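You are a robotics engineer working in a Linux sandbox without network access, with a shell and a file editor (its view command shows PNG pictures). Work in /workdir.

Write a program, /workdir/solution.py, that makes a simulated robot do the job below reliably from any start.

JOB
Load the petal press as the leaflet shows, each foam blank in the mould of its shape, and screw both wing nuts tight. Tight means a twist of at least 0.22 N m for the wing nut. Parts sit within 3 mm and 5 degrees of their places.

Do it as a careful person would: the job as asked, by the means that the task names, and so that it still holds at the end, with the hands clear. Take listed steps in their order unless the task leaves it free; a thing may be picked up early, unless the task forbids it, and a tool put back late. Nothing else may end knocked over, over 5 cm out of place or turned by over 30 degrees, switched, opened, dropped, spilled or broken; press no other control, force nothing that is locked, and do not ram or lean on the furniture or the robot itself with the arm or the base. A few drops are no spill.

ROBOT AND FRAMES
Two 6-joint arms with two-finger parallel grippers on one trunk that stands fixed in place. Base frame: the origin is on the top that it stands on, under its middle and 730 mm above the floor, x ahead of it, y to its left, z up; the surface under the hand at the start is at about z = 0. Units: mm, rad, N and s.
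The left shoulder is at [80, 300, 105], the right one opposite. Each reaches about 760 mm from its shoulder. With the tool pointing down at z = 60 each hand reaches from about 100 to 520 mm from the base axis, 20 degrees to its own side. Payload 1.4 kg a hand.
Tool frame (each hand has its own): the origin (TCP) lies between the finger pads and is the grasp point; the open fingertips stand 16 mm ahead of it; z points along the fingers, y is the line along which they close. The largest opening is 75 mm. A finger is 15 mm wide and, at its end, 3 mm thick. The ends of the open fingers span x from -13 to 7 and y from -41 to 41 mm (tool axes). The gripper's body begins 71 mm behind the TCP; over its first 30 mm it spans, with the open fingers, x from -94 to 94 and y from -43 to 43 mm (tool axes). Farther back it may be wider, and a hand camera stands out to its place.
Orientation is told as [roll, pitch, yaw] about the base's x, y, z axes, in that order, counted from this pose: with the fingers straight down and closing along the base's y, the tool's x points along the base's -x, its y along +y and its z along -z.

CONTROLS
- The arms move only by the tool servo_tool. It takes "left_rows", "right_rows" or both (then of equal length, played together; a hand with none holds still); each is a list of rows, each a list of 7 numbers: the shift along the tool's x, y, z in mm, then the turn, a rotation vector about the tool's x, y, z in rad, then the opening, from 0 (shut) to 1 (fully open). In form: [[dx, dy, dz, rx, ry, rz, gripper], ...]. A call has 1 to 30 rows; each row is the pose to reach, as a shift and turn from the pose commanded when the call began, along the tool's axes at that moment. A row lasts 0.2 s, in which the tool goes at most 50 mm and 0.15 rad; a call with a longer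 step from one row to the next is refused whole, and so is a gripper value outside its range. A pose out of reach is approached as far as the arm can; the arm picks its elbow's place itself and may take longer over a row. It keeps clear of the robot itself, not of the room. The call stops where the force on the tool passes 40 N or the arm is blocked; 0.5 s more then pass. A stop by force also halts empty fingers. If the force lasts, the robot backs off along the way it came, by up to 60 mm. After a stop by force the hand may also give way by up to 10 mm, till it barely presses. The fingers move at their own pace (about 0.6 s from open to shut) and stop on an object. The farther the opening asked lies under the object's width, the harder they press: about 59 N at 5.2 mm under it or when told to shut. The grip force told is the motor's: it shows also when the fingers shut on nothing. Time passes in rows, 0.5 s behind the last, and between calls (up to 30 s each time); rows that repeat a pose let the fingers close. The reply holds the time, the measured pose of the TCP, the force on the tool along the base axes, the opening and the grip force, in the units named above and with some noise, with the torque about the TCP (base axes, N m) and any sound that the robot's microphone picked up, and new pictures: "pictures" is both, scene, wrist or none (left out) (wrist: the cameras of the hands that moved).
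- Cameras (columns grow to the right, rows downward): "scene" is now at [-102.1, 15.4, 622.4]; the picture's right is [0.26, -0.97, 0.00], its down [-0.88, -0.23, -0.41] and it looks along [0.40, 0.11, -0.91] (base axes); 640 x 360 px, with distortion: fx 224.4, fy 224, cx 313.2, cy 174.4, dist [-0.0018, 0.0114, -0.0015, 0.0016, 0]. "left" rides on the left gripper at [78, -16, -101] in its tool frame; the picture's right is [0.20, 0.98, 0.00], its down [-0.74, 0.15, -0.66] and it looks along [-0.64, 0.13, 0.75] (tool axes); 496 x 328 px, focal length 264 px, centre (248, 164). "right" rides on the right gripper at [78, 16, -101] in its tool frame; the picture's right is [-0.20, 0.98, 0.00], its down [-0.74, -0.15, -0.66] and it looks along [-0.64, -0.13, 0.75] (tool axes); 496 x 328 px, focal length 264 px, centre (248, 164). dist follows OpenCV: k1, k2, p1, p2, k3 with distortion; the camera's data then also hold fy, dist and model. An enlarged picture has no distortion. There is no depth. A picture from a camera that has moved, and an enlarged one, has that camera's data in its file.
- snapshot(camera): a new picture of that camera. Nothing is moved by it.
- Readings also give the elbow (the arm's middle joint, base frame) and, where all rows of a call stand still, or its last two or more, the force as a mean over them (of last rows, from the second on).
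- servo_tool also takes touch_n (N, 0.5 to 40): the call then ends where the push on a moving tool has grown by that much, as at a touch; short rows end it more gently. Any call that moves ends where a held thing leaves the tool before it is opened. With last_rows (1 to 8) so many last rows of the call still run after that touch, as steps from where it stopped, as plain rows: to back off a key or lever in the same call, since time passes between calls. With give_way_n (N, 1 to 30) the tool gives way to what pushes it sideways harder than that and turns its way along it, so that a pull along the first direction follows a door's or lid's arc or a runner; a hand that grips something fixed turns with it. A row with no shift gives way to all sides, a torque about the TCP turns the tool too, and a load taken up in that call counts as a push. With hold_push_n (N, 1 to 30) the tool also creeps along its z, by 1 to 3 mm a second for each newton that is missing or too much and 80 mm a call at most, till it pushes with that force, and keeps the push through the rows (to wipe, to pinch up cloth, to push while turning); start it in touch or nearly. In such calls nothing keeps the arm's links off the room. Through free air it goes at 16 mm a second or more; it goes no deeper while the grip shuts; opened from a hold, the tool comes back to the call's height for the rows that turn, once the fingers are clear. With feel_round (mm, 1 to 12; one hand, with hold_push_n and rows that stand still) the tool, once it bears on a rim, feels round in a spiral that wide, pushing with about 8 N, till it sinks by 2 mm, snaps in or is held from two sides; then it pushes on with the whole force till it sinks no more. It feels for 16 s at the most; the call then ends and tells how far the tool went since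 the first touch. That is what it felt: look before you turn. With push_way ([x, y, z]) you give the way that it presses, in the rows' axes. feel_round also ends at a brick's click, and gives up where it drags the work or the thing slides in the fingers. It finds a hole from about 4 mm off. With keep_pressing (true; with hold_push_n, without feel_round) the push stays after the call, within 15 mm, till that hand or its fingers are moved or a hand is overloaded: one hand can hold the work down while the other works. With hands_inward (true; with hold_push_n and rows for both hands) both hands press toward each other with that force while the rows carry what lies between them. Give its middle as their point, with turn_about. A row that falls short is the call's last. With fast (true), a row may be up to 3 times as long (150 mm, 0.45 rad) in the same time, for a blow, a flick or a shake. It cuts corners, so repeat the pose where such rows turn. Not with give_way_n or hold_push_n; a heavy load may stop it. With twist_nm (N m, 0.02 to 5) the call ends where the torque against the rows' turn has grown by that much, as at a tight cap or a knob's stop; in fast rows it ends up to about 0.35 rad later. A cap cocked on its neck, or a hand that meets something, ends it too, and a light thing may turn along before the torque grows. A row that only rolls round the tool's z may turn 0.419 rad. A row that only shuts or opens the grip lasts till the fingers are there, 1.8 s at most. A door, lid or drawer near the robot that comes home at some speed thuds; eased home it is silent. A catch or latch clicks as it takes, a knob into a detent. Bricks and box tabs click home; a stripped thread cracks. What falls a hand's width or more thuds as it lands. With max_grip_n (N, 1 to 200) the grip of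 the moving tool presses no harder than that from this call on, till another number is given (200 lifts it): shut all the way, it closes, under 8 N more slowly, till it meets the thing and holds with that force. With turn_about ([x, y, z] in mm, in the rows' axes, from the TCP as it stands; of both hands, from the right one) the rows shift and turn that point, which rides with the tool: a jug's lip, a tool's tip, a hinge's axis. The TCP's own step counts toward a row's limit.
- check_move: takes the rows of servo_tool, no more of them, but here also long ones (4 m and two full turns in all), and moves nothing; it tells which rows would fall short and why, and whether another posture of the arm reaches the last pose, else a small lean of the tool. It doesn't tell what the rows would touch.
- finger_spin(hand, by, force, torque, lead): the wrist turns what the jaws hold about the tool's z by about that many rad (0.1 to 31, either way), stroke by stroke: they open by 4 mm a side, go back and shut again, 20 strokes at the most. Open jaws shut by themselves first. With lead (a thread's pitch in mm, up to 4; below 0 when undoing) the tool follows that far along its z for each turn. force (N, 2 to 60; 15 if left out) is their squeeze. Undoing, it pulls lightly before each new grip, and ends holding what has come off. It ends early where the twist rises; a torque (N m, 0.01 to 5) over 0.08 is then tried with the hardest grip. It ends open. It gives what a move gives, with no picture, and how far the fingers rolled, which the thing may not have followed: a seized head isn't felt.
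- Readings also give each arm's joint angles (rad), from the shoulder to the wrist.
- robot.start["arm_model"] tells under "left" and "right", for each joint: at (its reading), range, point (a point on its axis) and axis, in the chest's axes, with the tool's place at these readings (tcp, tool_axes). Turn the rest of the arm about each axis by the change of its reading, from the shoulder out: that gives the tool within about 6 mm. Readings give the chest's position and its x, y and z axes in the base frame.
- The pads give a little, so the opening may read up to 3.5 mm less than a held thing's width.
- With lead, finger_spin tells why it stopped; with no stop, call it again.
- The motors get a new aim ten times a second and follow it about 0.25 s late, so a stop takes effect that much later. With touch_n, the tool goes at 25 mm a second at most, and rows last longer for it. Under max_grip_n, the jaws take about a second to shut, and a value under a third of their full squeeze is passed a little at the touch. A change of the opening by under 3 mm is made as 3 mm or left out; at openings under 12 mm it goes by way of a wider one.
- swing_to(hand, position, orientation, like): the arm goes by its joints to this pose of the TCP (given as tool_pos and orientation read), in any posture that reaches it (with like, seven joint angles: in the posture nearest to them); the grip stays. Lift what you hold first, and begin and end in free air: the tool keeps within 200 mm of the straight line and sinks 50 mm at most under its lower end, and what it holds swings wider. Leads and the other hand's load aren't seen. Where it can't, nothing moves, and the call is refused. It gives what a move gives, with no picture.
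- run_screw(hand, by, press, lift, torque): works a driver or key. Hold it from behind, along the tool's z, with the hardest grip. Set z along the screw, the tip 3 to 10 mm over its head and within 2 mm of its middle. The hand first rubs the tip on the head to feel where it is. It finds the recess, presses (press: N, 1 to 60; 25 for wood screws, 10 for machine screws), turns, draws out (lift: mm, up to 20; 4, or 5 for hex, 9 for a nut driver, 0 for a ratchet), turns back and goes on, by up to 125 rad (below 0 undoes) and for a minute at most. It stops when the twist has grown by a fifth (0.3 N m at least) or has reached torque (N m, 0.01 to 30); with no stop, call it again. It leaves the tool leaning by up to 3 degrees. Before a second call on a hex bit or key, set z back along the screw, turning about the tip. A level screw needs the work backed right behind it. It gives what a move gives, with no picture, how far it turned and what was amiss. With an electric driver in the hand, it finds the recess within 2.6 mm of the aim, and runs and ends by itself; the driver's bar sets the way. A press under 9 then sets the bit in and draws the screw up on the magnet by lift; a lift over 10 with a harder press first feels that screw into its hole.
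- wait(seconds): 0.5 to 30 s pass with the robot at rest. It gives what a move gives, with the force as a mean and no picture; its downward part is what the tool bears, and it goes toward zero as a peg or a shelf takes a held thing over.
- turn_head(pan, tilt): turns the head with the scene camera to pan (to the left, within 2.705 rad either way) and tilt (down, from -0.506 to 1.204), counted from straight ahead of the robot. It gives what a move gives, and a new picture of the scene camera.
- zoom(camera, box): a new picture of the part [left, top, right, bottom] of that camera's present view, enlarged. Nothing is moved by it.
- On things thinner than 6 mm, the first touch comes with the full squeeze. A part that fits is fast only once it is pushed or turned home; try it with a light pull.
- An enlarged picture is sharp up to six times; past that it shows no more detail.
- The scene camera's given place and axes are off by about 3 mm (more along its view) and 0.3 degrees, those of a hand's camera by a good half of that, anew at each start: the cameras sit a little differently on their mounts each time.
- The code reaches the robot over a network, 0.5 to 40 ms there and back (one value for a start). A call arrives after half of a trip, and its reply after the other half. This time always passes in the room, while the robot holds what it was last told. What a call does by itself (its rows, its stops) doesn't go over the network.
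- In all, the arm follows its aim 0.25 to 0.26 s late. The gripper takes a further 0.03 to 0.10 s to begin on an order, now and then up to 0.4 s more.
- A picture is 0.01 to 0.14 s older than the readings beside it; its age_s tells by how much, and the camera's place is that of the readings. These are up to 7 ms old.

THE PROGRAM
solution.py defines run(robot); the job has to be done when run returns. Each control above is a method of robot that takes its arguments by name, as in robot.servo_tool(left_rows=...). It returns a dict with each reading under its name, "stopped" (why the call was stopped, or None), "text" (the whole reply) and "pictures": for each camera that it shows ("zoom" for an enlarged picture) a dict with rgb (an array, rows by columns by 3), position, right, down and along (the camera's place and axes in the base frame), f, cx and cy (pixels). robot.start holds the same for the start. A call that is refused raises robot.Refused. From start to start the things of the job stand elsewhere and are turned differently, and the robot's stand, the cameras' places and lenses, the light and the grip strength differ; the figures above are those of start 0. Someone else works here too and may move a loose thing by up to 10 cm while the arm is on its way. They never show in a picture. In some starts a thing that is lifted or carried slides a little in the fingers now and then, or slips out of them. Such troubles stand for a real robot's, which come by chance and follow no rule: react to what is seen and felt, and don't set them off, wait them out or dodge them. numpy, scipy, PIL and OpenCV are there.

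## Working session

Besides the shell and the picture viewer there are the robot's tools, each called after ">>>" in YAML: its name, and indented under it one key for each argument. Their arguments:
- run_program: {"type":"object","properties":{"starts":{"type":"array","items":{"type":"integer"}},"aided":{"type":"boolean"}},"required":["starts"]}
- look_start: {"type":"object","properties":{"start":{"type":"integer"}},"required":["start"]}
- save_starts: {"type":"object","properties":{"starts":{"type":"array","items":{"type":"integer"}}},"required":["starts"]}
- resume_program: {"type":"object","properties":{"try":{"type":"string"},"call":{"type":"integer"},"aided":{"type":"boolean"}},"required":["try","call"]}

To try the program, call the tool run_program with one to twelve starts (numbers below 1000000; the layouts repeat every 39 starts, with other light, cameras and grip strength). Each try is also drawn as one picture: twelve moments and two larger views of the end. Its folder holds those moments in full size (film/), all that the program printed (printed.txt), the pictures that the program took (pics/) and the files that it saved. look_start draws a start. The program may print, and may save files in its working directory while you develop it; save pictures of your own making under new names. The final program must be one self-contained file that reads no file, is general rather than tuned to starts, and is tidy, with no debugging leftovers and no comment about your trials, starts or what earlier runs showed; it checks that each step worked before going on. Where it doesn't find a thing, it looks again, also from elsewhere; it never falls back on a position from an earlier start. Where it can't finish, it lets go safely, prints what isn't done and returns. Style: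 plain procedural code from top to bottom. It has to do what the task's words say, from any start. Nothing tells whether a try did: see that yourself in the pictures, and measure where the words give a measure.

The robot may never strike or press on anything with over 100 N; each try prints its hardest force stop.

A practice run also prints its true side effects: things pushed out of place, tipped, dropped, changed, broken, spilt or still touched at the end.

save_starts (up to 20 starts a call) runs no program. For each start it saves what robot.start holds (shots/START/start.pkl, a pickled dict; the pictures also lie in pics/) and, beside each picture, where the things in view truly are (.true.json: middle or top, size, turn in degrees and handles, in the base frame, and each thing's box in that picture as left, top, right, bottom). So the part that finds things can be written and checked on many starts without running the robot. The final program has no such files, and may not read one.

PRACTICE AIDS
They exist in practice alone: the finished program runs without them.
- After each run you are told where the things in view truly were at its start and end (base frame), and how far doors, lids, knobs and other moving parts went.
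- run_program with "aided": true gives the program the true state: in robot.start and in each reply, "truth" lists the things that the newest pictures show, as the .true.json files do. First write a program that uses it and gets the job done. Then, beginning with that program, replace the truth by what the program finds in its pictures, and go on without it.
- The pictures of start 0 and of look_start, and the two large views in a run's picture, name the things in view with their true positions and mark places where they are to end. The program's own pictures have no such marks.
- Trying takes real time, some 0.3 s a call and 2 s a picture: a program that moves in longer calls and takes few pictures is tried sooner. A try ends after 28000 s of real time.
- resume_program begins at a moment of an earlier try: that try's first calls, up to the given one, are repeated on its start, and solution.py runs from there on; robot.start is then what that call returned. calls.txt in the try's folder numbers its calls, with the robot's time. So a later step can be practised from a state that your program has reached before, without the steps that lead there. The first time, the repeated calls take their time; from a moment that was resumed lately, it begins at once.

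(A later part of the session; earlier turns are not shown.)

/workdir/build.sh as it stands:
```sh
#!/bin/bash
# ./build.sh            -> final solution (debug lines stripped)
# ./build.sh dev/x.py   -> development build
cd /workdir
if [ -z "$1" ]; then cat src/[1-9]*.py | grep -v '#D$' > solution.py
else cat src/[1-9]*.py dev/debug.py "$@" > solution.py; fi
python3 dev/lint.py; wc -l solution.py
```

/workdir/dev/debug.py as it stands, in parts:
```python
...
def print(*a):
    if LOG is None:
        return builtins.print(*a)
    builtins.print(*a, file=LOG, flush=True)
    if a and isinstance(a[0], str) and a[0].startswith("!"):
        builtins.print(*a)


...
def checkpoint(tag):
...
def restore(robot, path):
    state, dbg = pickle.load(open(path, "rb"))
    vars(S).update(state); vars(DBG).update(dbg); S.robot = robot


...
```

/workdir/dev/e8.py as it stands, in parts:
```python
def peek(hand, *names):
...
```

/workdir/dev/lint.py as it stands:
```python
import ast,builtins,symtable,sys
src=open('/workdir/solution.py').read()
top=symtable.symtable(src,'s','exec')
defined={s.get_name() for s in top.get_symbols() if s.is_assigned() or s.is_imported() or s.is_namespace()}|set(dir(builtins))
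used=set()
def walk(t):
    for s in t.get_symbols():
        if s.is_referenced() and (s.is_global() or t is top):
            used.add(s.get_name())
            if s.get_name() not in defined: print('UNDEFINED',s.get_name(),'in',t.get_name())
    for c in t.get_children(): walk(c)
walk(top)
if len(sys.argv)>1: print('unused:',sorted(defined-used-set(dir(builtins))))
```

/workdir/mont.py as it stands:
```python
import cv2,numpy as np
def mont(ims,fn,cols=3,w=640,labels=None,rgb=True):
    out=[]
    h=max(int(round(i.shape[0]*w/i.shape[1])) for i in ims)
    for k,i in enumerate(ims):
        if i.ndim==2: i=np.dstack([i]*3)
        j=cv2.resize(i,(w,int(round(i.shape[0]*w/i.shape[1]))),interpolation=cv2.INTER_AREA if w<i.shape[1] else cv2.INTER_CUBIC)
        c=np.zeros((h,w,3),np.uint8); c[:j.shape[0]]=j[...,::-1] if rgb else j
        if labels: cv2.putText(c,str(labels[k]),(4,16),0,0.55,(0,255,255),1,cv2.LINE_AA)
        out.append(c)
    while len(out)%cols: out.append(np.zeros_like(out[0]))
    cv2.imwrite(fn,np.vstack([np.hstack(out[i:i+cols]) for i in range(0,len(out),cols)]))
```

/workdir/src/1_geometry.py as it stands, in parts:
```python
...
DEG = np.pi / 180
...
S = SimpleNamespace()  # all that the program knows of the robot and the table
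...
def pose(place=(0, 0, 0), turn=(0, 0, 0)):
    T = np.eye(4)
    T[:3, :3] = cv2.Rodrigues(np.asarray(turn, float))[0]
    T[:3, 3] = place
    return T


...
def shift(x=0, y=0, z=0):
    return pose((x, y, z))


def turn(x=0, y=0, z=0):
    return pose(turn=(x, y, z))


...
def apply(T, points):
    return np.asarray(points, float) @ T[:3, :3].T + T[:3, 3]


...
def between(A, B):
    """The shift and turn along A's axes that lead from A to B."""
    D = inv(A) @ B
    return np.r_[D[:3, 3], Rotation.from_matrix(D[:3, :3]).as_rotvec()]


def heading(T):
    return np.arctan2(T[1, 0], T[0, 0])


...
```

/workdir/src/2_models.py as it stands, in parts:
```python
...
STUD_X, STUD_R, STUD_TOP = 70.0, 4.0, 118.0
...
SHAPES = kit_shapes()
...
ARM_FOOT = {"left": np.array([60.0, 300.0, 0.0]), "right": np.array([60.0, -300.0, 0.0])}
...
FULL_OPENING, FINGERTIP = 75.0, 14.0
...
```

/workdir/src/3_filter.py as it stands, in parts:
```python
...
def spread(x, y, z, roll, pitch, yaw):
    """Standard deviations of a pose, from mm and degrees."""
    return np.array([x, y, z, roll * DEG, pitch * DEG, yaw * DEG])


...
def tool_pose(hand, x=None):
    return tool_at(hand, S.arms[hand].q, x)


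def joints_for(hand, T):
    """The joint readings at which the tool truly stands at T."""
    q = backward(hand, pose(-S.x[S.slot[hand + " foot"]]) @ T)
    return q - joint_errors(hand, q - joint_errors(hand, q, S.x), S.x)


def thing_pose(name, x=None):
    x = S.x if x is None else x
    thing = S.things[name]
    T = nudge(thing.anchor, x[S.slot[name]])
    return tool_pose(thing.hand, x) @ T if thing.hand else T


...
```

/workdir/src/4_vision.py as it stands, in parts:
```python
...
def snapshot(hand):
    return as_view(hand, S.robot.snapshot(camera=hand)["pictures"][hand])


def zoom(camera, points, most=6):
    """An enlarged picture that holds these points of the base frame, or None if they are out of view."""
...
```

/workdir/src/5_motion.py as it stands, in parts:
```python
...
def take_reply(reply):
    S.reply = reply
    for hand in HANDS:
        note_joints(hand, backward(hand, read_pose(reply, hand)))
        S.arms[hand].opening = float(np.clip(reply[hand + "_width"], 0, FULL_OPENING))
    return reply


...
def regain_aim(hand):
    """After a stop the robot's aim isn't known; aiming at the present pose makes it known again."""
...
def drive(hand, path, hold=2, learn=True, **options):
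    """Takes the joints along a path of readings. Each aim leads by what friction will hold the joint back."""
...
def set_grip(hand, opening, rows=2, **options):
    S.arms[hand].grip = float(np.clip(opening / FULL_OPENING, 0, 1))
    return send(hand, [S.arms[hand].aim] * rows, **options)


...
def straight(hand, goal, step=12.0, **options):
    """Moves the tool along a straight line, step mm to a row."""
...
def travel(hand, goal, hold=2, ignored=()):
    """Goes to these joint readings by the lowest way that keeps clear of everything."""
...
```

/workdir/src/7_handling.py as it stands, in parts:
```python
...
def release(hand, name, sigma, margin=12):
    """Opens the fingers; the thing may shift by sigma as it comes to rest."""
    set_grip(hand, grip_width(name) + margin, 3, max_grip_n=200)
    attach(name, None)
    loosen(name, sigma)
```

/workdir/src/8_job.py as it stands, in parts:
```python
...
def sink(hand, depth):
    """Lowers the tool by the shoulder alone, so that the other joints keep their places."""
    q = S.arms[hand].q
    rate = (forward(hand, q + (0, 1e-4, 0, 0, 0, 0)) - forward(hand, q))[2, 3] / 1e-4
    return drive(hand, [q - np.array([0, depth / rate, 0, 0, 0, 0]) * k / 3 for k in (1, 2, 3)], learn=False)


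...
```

```bash
cd /workdir && sed -n 33,200p runs/023*/log.txt | cut -c1-200 | grep -v "press base"
```

```text
   THING nut 1 [167.83  25.55   9.03] yaw 99.7 z-axis [-0.69  0.72 -0.04] +- [1.84 0.86 0.82 0.74 1.34 1.65]
ways 408 1.5739969939999998 4.8993096945834615 namespace(hand='left', grasp=array([[ 0.5 , -0.  ,  0.87, -7.36],
       [ 0.  , -1.  , -0.  ,  0.  ],
       [ 0.87,  0.  , -0.5 , 19.75],
       [ 0.  ,  0.  ,  0.  ,  1.  ]]), seat=array([[ -0.7 ,   0.64,  -0.31, 150.  ],
       [ -0.59,  -0.77,  -0.26,  20.  ],
       [ -0.41,   0.  ,   0.91,   3.46],
       [  0.  ,   0.  ,   0.  ,   1.  ]]), cost=np.float64(2.109751503689375))
   travel left h=0 margin=5 ends 30 30
   fit#22 left nut 1: q=0.73 n=140 chi=0.6 d=[ 0.04  0.53 -1.14 -0.05 -0.27 -0.36]
   fit#23 left nut 1: q=0.74 n=138 chi=0.7 d=[ 0.26 -0.7  -0.36 -0.18 -0.4  -0.26]
   align 5 [-1.91  1.52  1.66  1.63  0.58 -0.29]
   gripped nut 1: 38.5 of 39.2, 26.2 N
   fit#24 left nut 1: q=0.73 n=121 chi=0.9 d=[-0.24 -0.22  0.4   0.45 -0.42 -0.69]
take True
held [ 0.68 -0.18  1.84  0.36  0.53 -0.57]
   travel left h=330 margin=-0 ends 22 24
   fit#25 left nut 1: q=0.83 n=120 chi=0.5 d=[ 0.09 -0.1  -0.02 -0.09 -0.28 -0.43]
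   align 3 [-0.05  0.5   0.43  0.19  0.04 -1.89]
t=69 F=[-2.3  2.1  0.6] M=[-0.04  0.02  0.03] w=38.5 g=26.0
   fit#26 left nut 1: q=0.81 n=121 chi=0.3 d=[ 0.09  0.01 -0.08 -0.08 -0.16 -0.29]
   fit#27 left nut 1: q=0.81 n=139 chi=1.3 d=[-3.44  1.51  0.2   0.04  0.11 -0.17]
   fit#28 left nut 1: q=0.89 n=140 chi=0.2 d=[ 0.15 -0.17  0.16 -0.01  0.05 -0.01]
   TRUTH {'name': 'wing nut', 'centre': [153.0, 23.0, 11.0], 'yaw': -53.0, 'tilt': 0, 'foot_top_z': [0.0, 22.0]}
   TRUTH {'name': 'wing nut', 'centre': [232.0, -44.0, 15.0], 'yaw': -36.0, 'tilt': 90, 'foot_top_z': [6.0, 23.0]}
   THING nut 1 [150.93  23.5    0.21] yaw -143.5 z-axis [-0. -0.  1.] +- [1.08 1.52 0.93 0.49 0.44 0.5 ]
CHECKPOINT standing time 72.2
   travel left h=0 margin=1 ends 26 30
   fit#29 left nut 1: q=0.74 n=140 chi=2.6 d=[ 0.9  -1.87 -0.77 -0.13 -0.1   0.03]
   fit#30 left nut 1: q=0.76 n=141 chi=0.6 d=[-0.06 -0.82  0.02 -0.08  0.01 -0.01]
   align 4 [ 0.1  -0.4   0.72 -0.5  -0.63  0.17]
   gripped nut 1: 38.5 of 39.2, 26.9 N
   fit#31 left nut 1: q=0.88 n=122 chi=0.3 d=[-0.45  0.03 -0.33  0.09 -0.62 -0.12]
take True
   fit#32 left nut 1: q=0.81 n=122 chi=0.3 d=[-0.01  0.01 -0.05  0.01 -0.63 -0.05]
held [-0.33  0.03 -1.15  0.37 -1.03 -0.19]
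CHECKPOINT upright time 90.4
q [-10.71   8.48  89.88  71.64  16.45 -46.55]
   travel left h=210 margin=3 ends 23 19
   fit#33 left base: q=0.76 n=111 chi=0.9 d=[-0.78 -0.62  0.54 -0.18  0.22 -0.01]
   fit#34 left nut 1: q=0.84 n=122 chi=0.1 d=[-0.09  0.   -0.13  0.04  0.03 -0.09]
   TRUTH wing nut [384.0, 254.0, 148.0] 126.0 1 [137.0, 159.0]
   EST nut on base [ 68.44  -3.38 135.69] axis [ 0.41  0.24 57.29] yaw -54 tool z 160.5 t=100 F=[-0.1 -1.4  1.7] M=[ 0.1   0.07 -0.06] w=38.5 g=27.1
   align 1 [ 0.05 -0.32  0.08  0.05  0.62 -5.39]
   fit#35 left base: q=0.82 n=126 chi=1.0 d=[ 0.41  0.63 -0.31  0.05  0.07 -0.03]
   fit#36 left nut 1: q=0.83 n=122 chi=0.1 d=[-0.04  0.02 -0.11  0.03  0.07 -0.08]
   TRUTH wing nut [381.0, 254.0, 136.0] 121.0 1 [125.0, 147.0]
   EST nut on base [ 69.43  -0.16 123.31] axis [-0.23 -0.42 57.29] yaw -59 tool z 148.1 t=102 F=[ 1.8 -1.1  0.6] M=[0.01 0.01 0.07] w=38.5 g=26.2
   align 3 [ 0.21  0.09  0.55  0.35  0.69 -6.75]
   fit#37 left base: q=0.86 n=126 chi=1.2 d=[-0.04 -0.34  0.28 -0.1   0.12  0.  ]
   fit#38 left nut 1: q=0.83 n=123 chi=0.1 d=[-0.03  0.03 -0.09  0.03  0.04 -0.07]
   TRUTH wing nut [380.0, 254.0, 136.0] 119.0 1 [125.0, 147.0]
   EST nut on base [ 70.06   0.09 123.38] axis [-0.6  -0.55 57.29] yaw -61 tool z 148.2 t=106 F=[-0.9  0.2 -0.6] M=[0.02 0.02 0.02] w=38.5 g=27.2
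CHECKPOINT above time 105.7
   fit#39 left base: q=0.87 n=129 chi=1.5 d=[ 0.11 -0.43  0.41 -0.13  0.09  0.01]
   fit#40 left nut 1: q=0.85 n=122 chi=0.0 d=[-0.06  0.01 -0.06  0.03  0.03 -0.06]
   TRUTH wing nut [381.0, 254.0, 129.0] 119.0 1 [118.0, 141.0]
   EST nut on base [ 69.93  -0.26 117.12] axis [-1.16 -1.57 57.26] yaw -61 tool z 142.0 t=107 F=[-0.9 -0.1  0. ] M=[0.04 0.05 0.  ] w=38.5 g=26.5
   fit#41 left base: q=0.85 n=132 chi=0.4 d=[ 0.21  0.11 -0.07 -0.01  0.02 -0.02]
   fit#42 left nut 1: q=0.83 n=123 chi=0.0 d=[-0.03 -0.01 -0.06  0.04  0.02 -0.06]
   TRUTH wing nut [381.0, 254.0, 128.0] 119.0 2 [117.0, 140.0]
   EST nut on base [ 69.84  -0.29 115.99] axis [-1.27 -1.82 57.25] yaw -61 tool z 140.9 t=109 F=[-2.   0.4  0.5] M=[-0.04  0.01  0.  ] w=38.5 g=26.9
TURN
q [-8.99  5.86 94.98 63.5   0.65  5.25]
   fit#43 left base: q=0.77 n=298 chi=1.6 d=[-0.09  1.1  -0.24 -0.   -0.06 -0.17]
   fit#44 left nut 1: q=0.86 n=123 chi=0.0 d=[-0.01 -0.   -0.02  0.05 -0.01 -0.06]
   TRUTH wing nut [381.0, 252.0, 129.0] 74.0 2 [117.0, 140.0]
   EST nut on base [ 67.48  -0.07 116.39] axis [-2.02 -0.01 57.26] yaw 254 tool z 141.3 t=111 F=[ 4.5 -1.4  2.5] M=[0.04 0.05 0.04] w=38.5 g=26.8
TURN
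q [ -6.79   7.21  92.99  69.92 -13.81  50.87]
   fit#45 left base: q=0.80 n=190 chi=0.1 d=[ 0.17  0.22 -0.23  0.06 -0.04  0.03]
   fit#46 left nut 1: q=0.86 n=118 chi=0.2 d=[ 0.07  0.1  -0.05  0.01  0.01 -0.06]
   TRUTH wing nut [379.0, 250.0, 129.0] 29.0 2 [117.0, 140.0]
   EST nut on base [ 65.73   2.13 116.88] axis [-1.25  2.01 57.25] yaw 209 tool z 141.7 t=114 F=[-5.  -0.6 -2.1] M=[ 0.07 -0.05  0.08] w=38.5 g=26.8
CHECKPOINT turned time 114.0
PULL
   fit#47 left base: q=0.77 n=198 chi=0.3 d=[ 0.08 -0.28  0.04  0.01 -0.    0.07]
   fit#48 left nut 1: q=0.86 n=123 chi=0.2 d=[ 0.06  0.08 -0.06  0.04  0.   -0.07]
   TRUTH wing nut [378.0, 250.0, 136.0] 29.0 2 [124.0, 148.0]
   EST nut on base [ 66.03   3.11 124.11] axis [-1.32  1.81 57.25] yaw 208 tool z 149.0 t=116 F=[-5.3  0.7 -4. ] M=[ 0.03 -0.02  0.  ] w=38.5 g=26.1
```

```bash
cd /workdir && grep -n "105\.\|10[6-9]\.[0-9] s" runs/023*/calls.txt; cat > dev/e10.py <<'E'


def run(robot):
    restore(robot, "/workdir/runs/023_start7/above.pkl")
    hand, name = "left", "nut 1"
    def shot(tag):
        v = zoom(hand, apply(thing_pose(name), SHAPES[name].points * 1.2), 6)
        cv2.imwrite(f"z_{tag}.png", v.rgb[..., ::-1])
        v = zoom("scene", apply(thing_pose(name), SHAPES[name].points * 1.2), 6)
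        cv2.imwrite(f"s_{tag}.png", v.rgb[..., ::-1])
    shot("0")
    sink(hand, 7)
    peek(hand, "base", name); shot("1")
    way = (tool_pose(hand)[:3, :3].T @ (0, 0, -1)).tolist()
    r = take_reply(robot.servo_tool(left_rows=[[0, 0, 0, 0, 0, 0, 0]] * 5, hold_push_n=8, feel_round=3, push_way=way))
    print(r["text"][:1200])
    peek(hand, "base", name); shot("2")
    regain_aim(hand)
    peek(hand, "base", name)
    checkpoint("felt")
E
./build.sh dev/e8.py dev/e10.py
```

```text
77:77 105.7 s servo_tool
78:78 105.7 s snapshot
79:79 107.3 s servo_tool
80:80 107.3 s snapshot
81:81 108.9 s servo_tool
82:82 108.9 s snapshot
1269 solution.py
```

>>> resume_program:
  try: "023_start7"
  call: 78
  aided: true

```text
start 7: the program ran to its end; ended at 126 s after 12 calls; force stops 0; side effects: press nut0 is still touched; picture: runs/024_start7/film.png
truly, at the start (base frame, mm): press base middle [400.0, 187.0, 59.0], turned 106.0 degrees; petal mould middle [362.0, 647.0, 12.0], turned -120.0 degrees; leaf blank middle [375.0, 385.0, 16.0], turned -90.0 degrees; mould cover middle [491.0, -184.0, 12.0], turned -79.0 degrees; petal mould middle [539.0, 504.0, 12.0], turned -178.0 degrees; lily blank middle [480.0, 385.0, 16.0], turned -90.0 degrees; mould cover middle [370.0, -142.0, 12.0], turned 83.0 degrees; petal mould middle [208.0, 518.0, 12.0], turned 59.0 degrees; tulip blank middle [270.0, 385.0, 16.0], turned -90.0 degrees; mould cover middle [232.0, -146.0, 12.0], turned 33.0 degrees; clamp bar middle [440.0, 5.0, 13.0], turned 0.0 degrees; washer middle [315.0, 35.0, 15.0], turned 90.0 degrees; washer middle [315.0, -27.0, 15.0], turned 90.0 degrees; wing nut middle [160.0, 34.0, 9.0], turned -135.0 degrees; wing nut middle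 [232.0, -44.0, 15.0], turned -36.0 degrees; parts board middle [375.0, 485.0, 7.0], turned -90.0 degrees
truly, at the end (base frame, mm): press base middle [400.0, 187.0, 59.0], turned 106.0 degrees; petal mould middle [362.0, 647.0, 12.0], turned -120.0 degrees; leaf blank middle [375.0, 385.0, 16.0], turned -90.0 degrees; mould cover middle [491.0, -184.0, 12.0], turned -79.0 degrees; petal mould middle [539.0, 504.0, 12.0], turned -178.0 degrees; lily blank middle [480.0, 385.0, 16.0], turned -90.0 degrees; mould cover middle [370.0, -142.0, 12.0], turned 83.0 degrees; tulip blank middle [270.0, 385.0, 16.0], turned -90.0 degrees; mould cover middle [232.0, -146.0, 12.0], turned 33.0 degrees; clamp bar middle [440.0, 5.0, 13.0], turned 0.0 degrees; washer middle [315.0, 35.0, 15.0], turned 90.0 degrees; washer middle [315.0, -27.0, 15.0], turned 90.0 degrees; wing nut middle [381.0, 254.0, 120.0], turned 119.0 degrees; wing nut middle [232.0, -44.0, 15.0], turned -36.0 degrees; parts board middle [375.0, 485.0, 7.0], turned -90.0 degrees; leaflet middle [648.0, 159.0, 133.0], turned -89.0 degrees
```

```bash
cd /workdir && cat runs/024*/log.txt | cut -c1-600 | grep -v "press base"; python3 -c "
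import cv2,glob
from mont import mont
fs=sorted(glob.glob('runs/024*/z_*.png'))+sorted(glob.glob('runs/024*/s_*.png'))
mont([cv2.imread(f) for f in fs],'pics/a.png',cols=3,w=560,rgb=False)"
```

```text
   fit#39 left base: q=0.87 n=128 chi=0.8 d=[ 0.13 -0.29  0.26 -0.09  0.08  0.01]
   fit#40 left nut 1: q=0.85 n=122 chi=0.0 d=[-0.05 -0.   -0.06  0.02  0.03 -0.05]
   TRUTH wing nut [381.0, 254.0, 131.0] 119.0 1 [120.0, 142.0]
   EST nut on base [ 69.93  -0.12 118.92] axis [-1.01 -1.3  57.27] yaw -61 tool z 143.8 t=107 F=[-2.   0.2 -0.4] M=[-0.02  0.05  0.01] w=38.5 g=27.0
time_s: 125.3
left_tool_pos: [380.0, 255.7, 127.8]
left_orientation: [0.075, -0.326, 0.513]
left_contact_force: [-7.2, 1.5, 10.4]
left_mean force: [-1.51, -0.06, 9.76]
left_wrist_torque: [-0.04, -0.17, 0.01]
left_width: 38.5
left_gripper_force: 26.6
left_joint angles: [0.19, 0.133, 0.0, 1.66, 1.147, 1.838, 0.689]
left_elbow: [113.9, 290.0, 367.0]
right_tool_pos: [320.9, -304.4, 436.8]
right_orientation: [-0.234, -1.548, 0.217]
right_contact_force: [0.1, 0.0, 0.5]
right_mean force: [-0.19, 0.17, 0.32]
right_wrist_torque: [0.02, 0.07, 0.0]
right_width: 75.0
right_gripper_force: 0.1
right_joint angles: [-0.014, -0.716, 0.0, 1.721, 0.588, 1.573, -0.005]
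right_elbow: [-93.0, -298.0, 303.8]
left joints allow a turn about the tool's z of: [2.967, -1.396]
the left tool went since the first touch: [-0.2, 0.0, -1.2]
chest position: [0.1, 0.1, 104.9]
chest axes: [[1.0, 0.0, 0.0002], [0.0, 1.0, 0.0001], [-0.0002, -0.0001, 1.0]]
head pan, tilt: [0.152, 1.051]
   fit#41 left base: q=0.83 n=133 chi=0.7 d=[-0.29  0.12 -0.3   0.02  0.09 -0.  ]
   fit#42 left nut 1: q=0.79 n=123 chi=2.9 d=[-0.26 -0.03  0.46  0.04 -0.01 -0.04]
   TRUTH wing nut [381.0, 254.0, 120.0] 119.0 0 [109.0, 131.0]
   EST nut on base [ 70.25  -0.72 106.55] axis [-0.81  0.26 57.29] yaw -61 tool z 131.3 t=125 F=[-7.2  1.5 10.4] M=[-0.04 -0.17  0.01] w=38.5 g=26.6
   fit#43 left base: q=0.82 n=133 chi=1.5 d=[ 0.43  0.06 -0.04 -0.02  0.06  0.03]
   fit#44 left nut 1: q=0.79 n=123 chi=2.3 d=[-0.22 -0.03  0.4   0.04 -0.01 -0.03]
   TRUTH wing nut [381.0, 254.0, 120.0] 119.0 0 [109.0, 131.0]
   EST nut on base [ 70.54  -0.63 106.66] axis [-0.91  0.36 57.29] yaw -61 tool z 131.3 t=126 F=[-1.5  0.   1.6] M=[-0.02 -0.03  0.  ] w=38.5 g=26.6
CHECKPOINT felt time 126.2
```

View /workdir/pics/a.png

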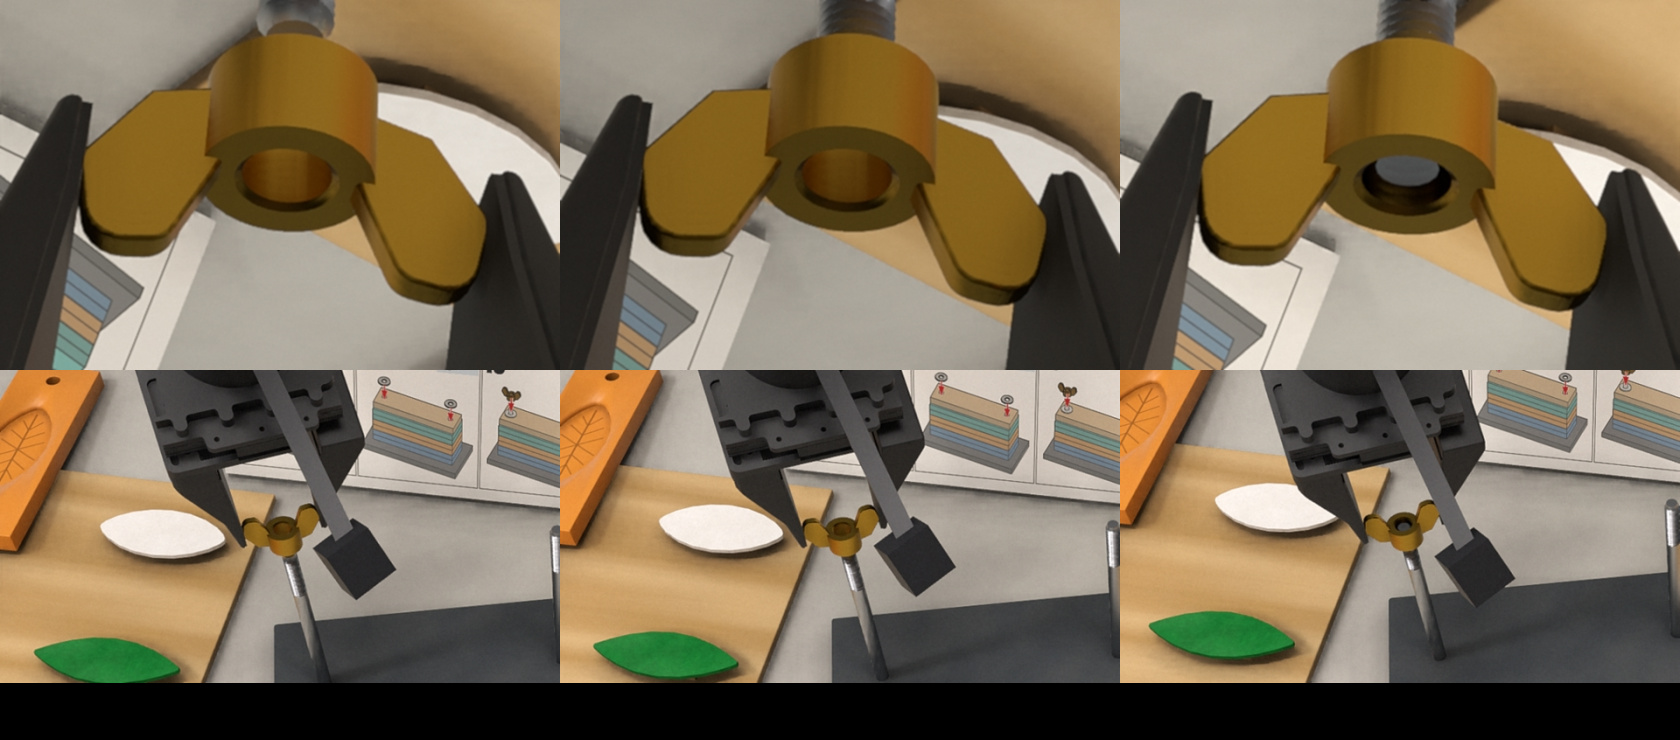

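```bash
cd /workdir && tail -2 runs/024*/calls.txt; cat > dev/e11.py <<'E'


def crank_pose(hand, centre, angle, lean=22):
    outward = np.arctan2(*(centre - ARM_FOOT[hand])[1::-1])
    F = pose(centre, (0, 0, outward + np.pi))
    a = angle - outward - np.pi
    return F @ shift(19.5 * np.cos(a), 15 * np.sin(a), 0) @ turn(y=lean * DEG) @ turn(x=np.pi) @ shift(z=-FINGERTIP)


def run(robot):
    restore(robot, "/workdir/runs/024_start7/felt.pkl")
    hand, name = "left", "nut 1"
    release(hand, name, spread(0.5, 0.5, 1, 1, 1, 2))
    peek(hand, "base", name)
    straight(hand, shift(z=35) @ tool_pose(hand), 12)
    peek(hand, "base", name)
    set_grip(hand, 0, 3, max_grip_n=10)
    stud = apply(thing_pose("base"), (STUD_X, 0, 0))
    angle = heading(thing_pose(name)); z = thing_pose(name)[2, 3] + 1.5
    travel(hand, joints_for(hand, crank_pose(hand, stud + (0, 0, z + 35), angle)))
    straight(hand, crank_pose(hand, stud + (0, 0, z + 11), angle), 8)
    for k in range(8):
        for part in range(2):
            path = []
            for i in range(8):
                angle -= np.pi / 8; z -= 1.25 / 16
                path.append(joints_for(hand, crank_pose(hand, stud + (0, 0, z + 11), angle)))
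            drive(hand, path, hold=1, learn=False)
            print("miss", between(crank_pose(hand, stud + (0, 0, z + 11), angle), tool_pose(hand))[:3], "angle", round(angle / DEG))
            r = S.robot.snapshot(camera=hand)
            cv2.imwrite(f"c_{k}{part}.jpg", r["pictures"][hand]["rgb"][..., ::-1])
            for t in r.get("truth") or []:
                if t["name"] in ("press base",) or t["name"] == "wing nut" and t["centre"][2] > 40:
                    print("   TRUTH", t["name"], t["centre"], t["yaw"], t["tilt"], t["foot_top_z"])
    checkpoint("cranked")
E
./build.sh dev/e8.py dev/e11.py
```

```text
89 126.2 s swing_to
90 126.2 s snapshot
1284 solution.py
```

>>> resume_program:
  try: "024_start7"
  call: 90
  aided: true

```text
start 7: the program ran to its end; ended at 175 s after 39 calls; force stops 0; side effects: press nut0 is still touched; picture: runs/025_start7/film.png
truly, at the start (base frame, mm): press base middle [400.0, 187.0, 59.0], turned 106.0 degrees; petal mould middle [362.0, 647.0, 12.0], turned -120.0 degrees; leaf blank middle [375.0, 385.0, 16.0], turned -90.0 degrees; mould cover middle [491.0, -184.0, 12.0], turned -79.0 degrees; petal mould middle [539.0, 504.0, 12.0], turned -178.0 degrees; lily blank middle [480.0, 385.0, 16.0], turned -90.0 degrees; mould cover middle [370.0, -142.0, 12.0], turned 83.0 degrees; petal mould middle [208.0, 518.0, 12.0], turned 59.0 degrees; tulip blank middle [270.0, 385.0, 16.0], turned -90.0 degrees; mould cover middle [232.0, -146.0, 12.0], turned 33.0 degrees; clamp bar middle [440.0, 5.0, 13.0], turned 0.0 degrees; washer middle [315.0, 35.0, 15.0], turned 90.0 degrees; washer middle [315.0, -27.0, 15.0], turned 90.0 degrees; wing nut middle [160.0, 34.0, 9.0], turned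 -135.0 degrees; wing nut middle [232.0, -44.0, 15.0], turned -36.0 degrees; parts board middle [375.0, 485.0, 7.0], turned -90.0 degrees
truly, at the end (base frame, mm): press base middle [400.0, 187.0, 59.0], turned 106.0 degrees; petal mould middle [362.0, 647.0, 12.0], turned -120.0 degrees; leaf blank middle [375.0, 385.0, 16.0], turned -90.0 degrees; mould cover middle [491.0, -184.0, 12.0], turned -79.0 degrees; petal mould middle [539.0, 504.0, 12.0], turned -178.0 degrees; lily blank middle [480.0, 385.0, 16.0], turned -90.0 degrees; mould cover middle [370.0, -142.0, 12.0], turned 83.0 degrees; tulip blank middle [270.0, 385.0, 16.0], turned -90.0 degrees; mould cover middle [232.0, -146.0, 12.0], turned 33.0 degrees; clamp bar middle [440.0, 5.0, 13.0], turned 0.0 degrees; washer middle [315.0, 35.0, 15.0], turned 90.0 degrees; washer middle [315.0, -27.0, 15.0], turned 90.0 degrees; wing nut middle [381.0, 254.0, 120.0], turned -31.0 degrees; wing nut middle [232.0, -44.0, 15.0], turned -36.0 degrees; parts board middle [375.0, 485.0, 7.0], turned -90.0 degrees; leaflet middle [648.0, 159.0, 133.0], turned -89.0 degrees
```

```bash
cd /workdir && cat runs/025*/log.txt | cut -c1-200 | grep -v "press base .400.0, 187.0"; python3 -c "
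import cv2,glob
from mont import mont
fs=sorted(glob.glob('runs/025*/c_*.jpg'))[::2]
mont([cv2.imread(f) for f in fs],'pics/a.png',cols=4,w=420,rgb=False)"
```

```text
   fit#45 left base: q=0.83 n=133 chi=0.4 d=[ 0.19 -0.07  0.01 -0.04  0.05 -0.  ]
   fit#46 left nut 1: q=0.83 n=141 chi=0.6 d=[-0.07 -0.01  0.64  0.37 -0.26  0.06]
   TRUTH wing nut [381.0, 254.0, 120.0] 119.0 0 [109.0, 131.0]
   EST nut on base [ 70.36  -0.48 107.51] axis [-0.43  0.23 57.29] yaw -61 tool z 131.5 t=128 F=[-0.4 -0.4  1. ] M=[0.03 0.04 0.02] w=51.4 g=0.1
   fit#47 left base: q=0.87 n=80 chi=0.4 d=[ 0.13  0.01  0.07 -0.04  0.06 -0.01]
   fit#48 left nut 1: q=0.81 n=140 chi=0.1 d=[-0.05  0.08  0.09  0.03 -0.12  0.21]
   TRUTH wing nut [381.0, 254.0, 120.0] 119.0 0 [109.0, 131.0]
   EST nut on base [ 70.27  -0.48 107.57] axis [-0.39  0.11 57.29] yaw -61 tool z 167.6 t=129 F=[-5.   1.4 -3.9] M=[-0.04 -0.05 -0.04] w=51.4 g=0.1
   travel left h=0 margin=2 ends 23 18
miss [18.91 -2.4  -8.88] angle -331
   TRUTH wing nut [381.0, 254.0, 120.0] 64.0 0 [109.0, 131.0]
miss [-0.37  2.12 -0.55] angle -511
   TRUTH wing nut [381.0, 254.0, 120.0] 62.0 0 [109.0, 131.0]
miss [18.76 -0.08 -7.92] angle -691
   TRUTH wing nut [381.0, 254.0, 120.0] 53.0 0 [109.0, 131.0]
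miss [-6.6   6.72 -0.35] angle -871
   TRUTH wing nut [381.0, 254.0, 120.0] 42.0 0 [109.0, 131.0]
miss [12.85  2.38 -6.15] angle -1051
   TRUTH wing nut [381.0, 254.0, 120.0] 31.0 0 [109.0, 131.0]
miss [-8.18 11.22 -1.3 ] angle -1231
   TRUTH wing nut [381.0, 254.0, 120.0] 19.0 0 [109.0, 130.0]
miss [3.09 2.5  0.25] angle -1411
   TRUTH wing nut [381.0, 254.0, 120.0] 18.0 0 [109.0, 130.0]
miss [-15.56   7.69  -1.35] angle -1591
   TRUTH wing nut [380.0, 254.0, 120.0] -18.0 0 [109.0, 130.0]
miss [  3.57  -3.52 -10.5 ] angle -1771
   TRUTH wing nut [380.0, 254.0, 120.0] -19.0 0 [109.0, 130.0]
miss [-15.97   7.46  -2.31] angle -1951
   TRUTH wing nut [380.0, 254.0, 120.0] -24.0 0 [109.0, 130.0]
miss [ 20.94 -11.04 -15.56] angle -2131
   TRUTH wing nut [381.0, 254.0, 120.0] -28.0 0 [109.0, 130.0]
miss [-4.07  4.5  -4.09] angle -2311
   TRUTH wing nut [380.0, 254.0, 120.0] -28.0 0 [109.0, 130.0]
miss [ 23.28 -10.67 -16.77] angle -2491
   TRUTH wing nut [381.0, 254.0, 119.0] -31.0 0 [109.0, 130.0]
miss [-1.94  6.09 -5.27] angle -2671
   TRUTH wing nut [381.0, 254.0, 120.0] -31.0 0 [109.0, 130.0]
miss [ 23.47 -10.4  -17.79] angle -2851
   TRUTH wing nut [381.0, 254.0, 119.0] -31.0 0 [109.0, 130.0]
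miss [-2.49  6.6  -6.34] angle -3031
   TRUTH wing nut [381.0, 254.0, 120.0] -31.0 0 [109.0, 130.0]
CHECKPOINT cranked time 174.5
```

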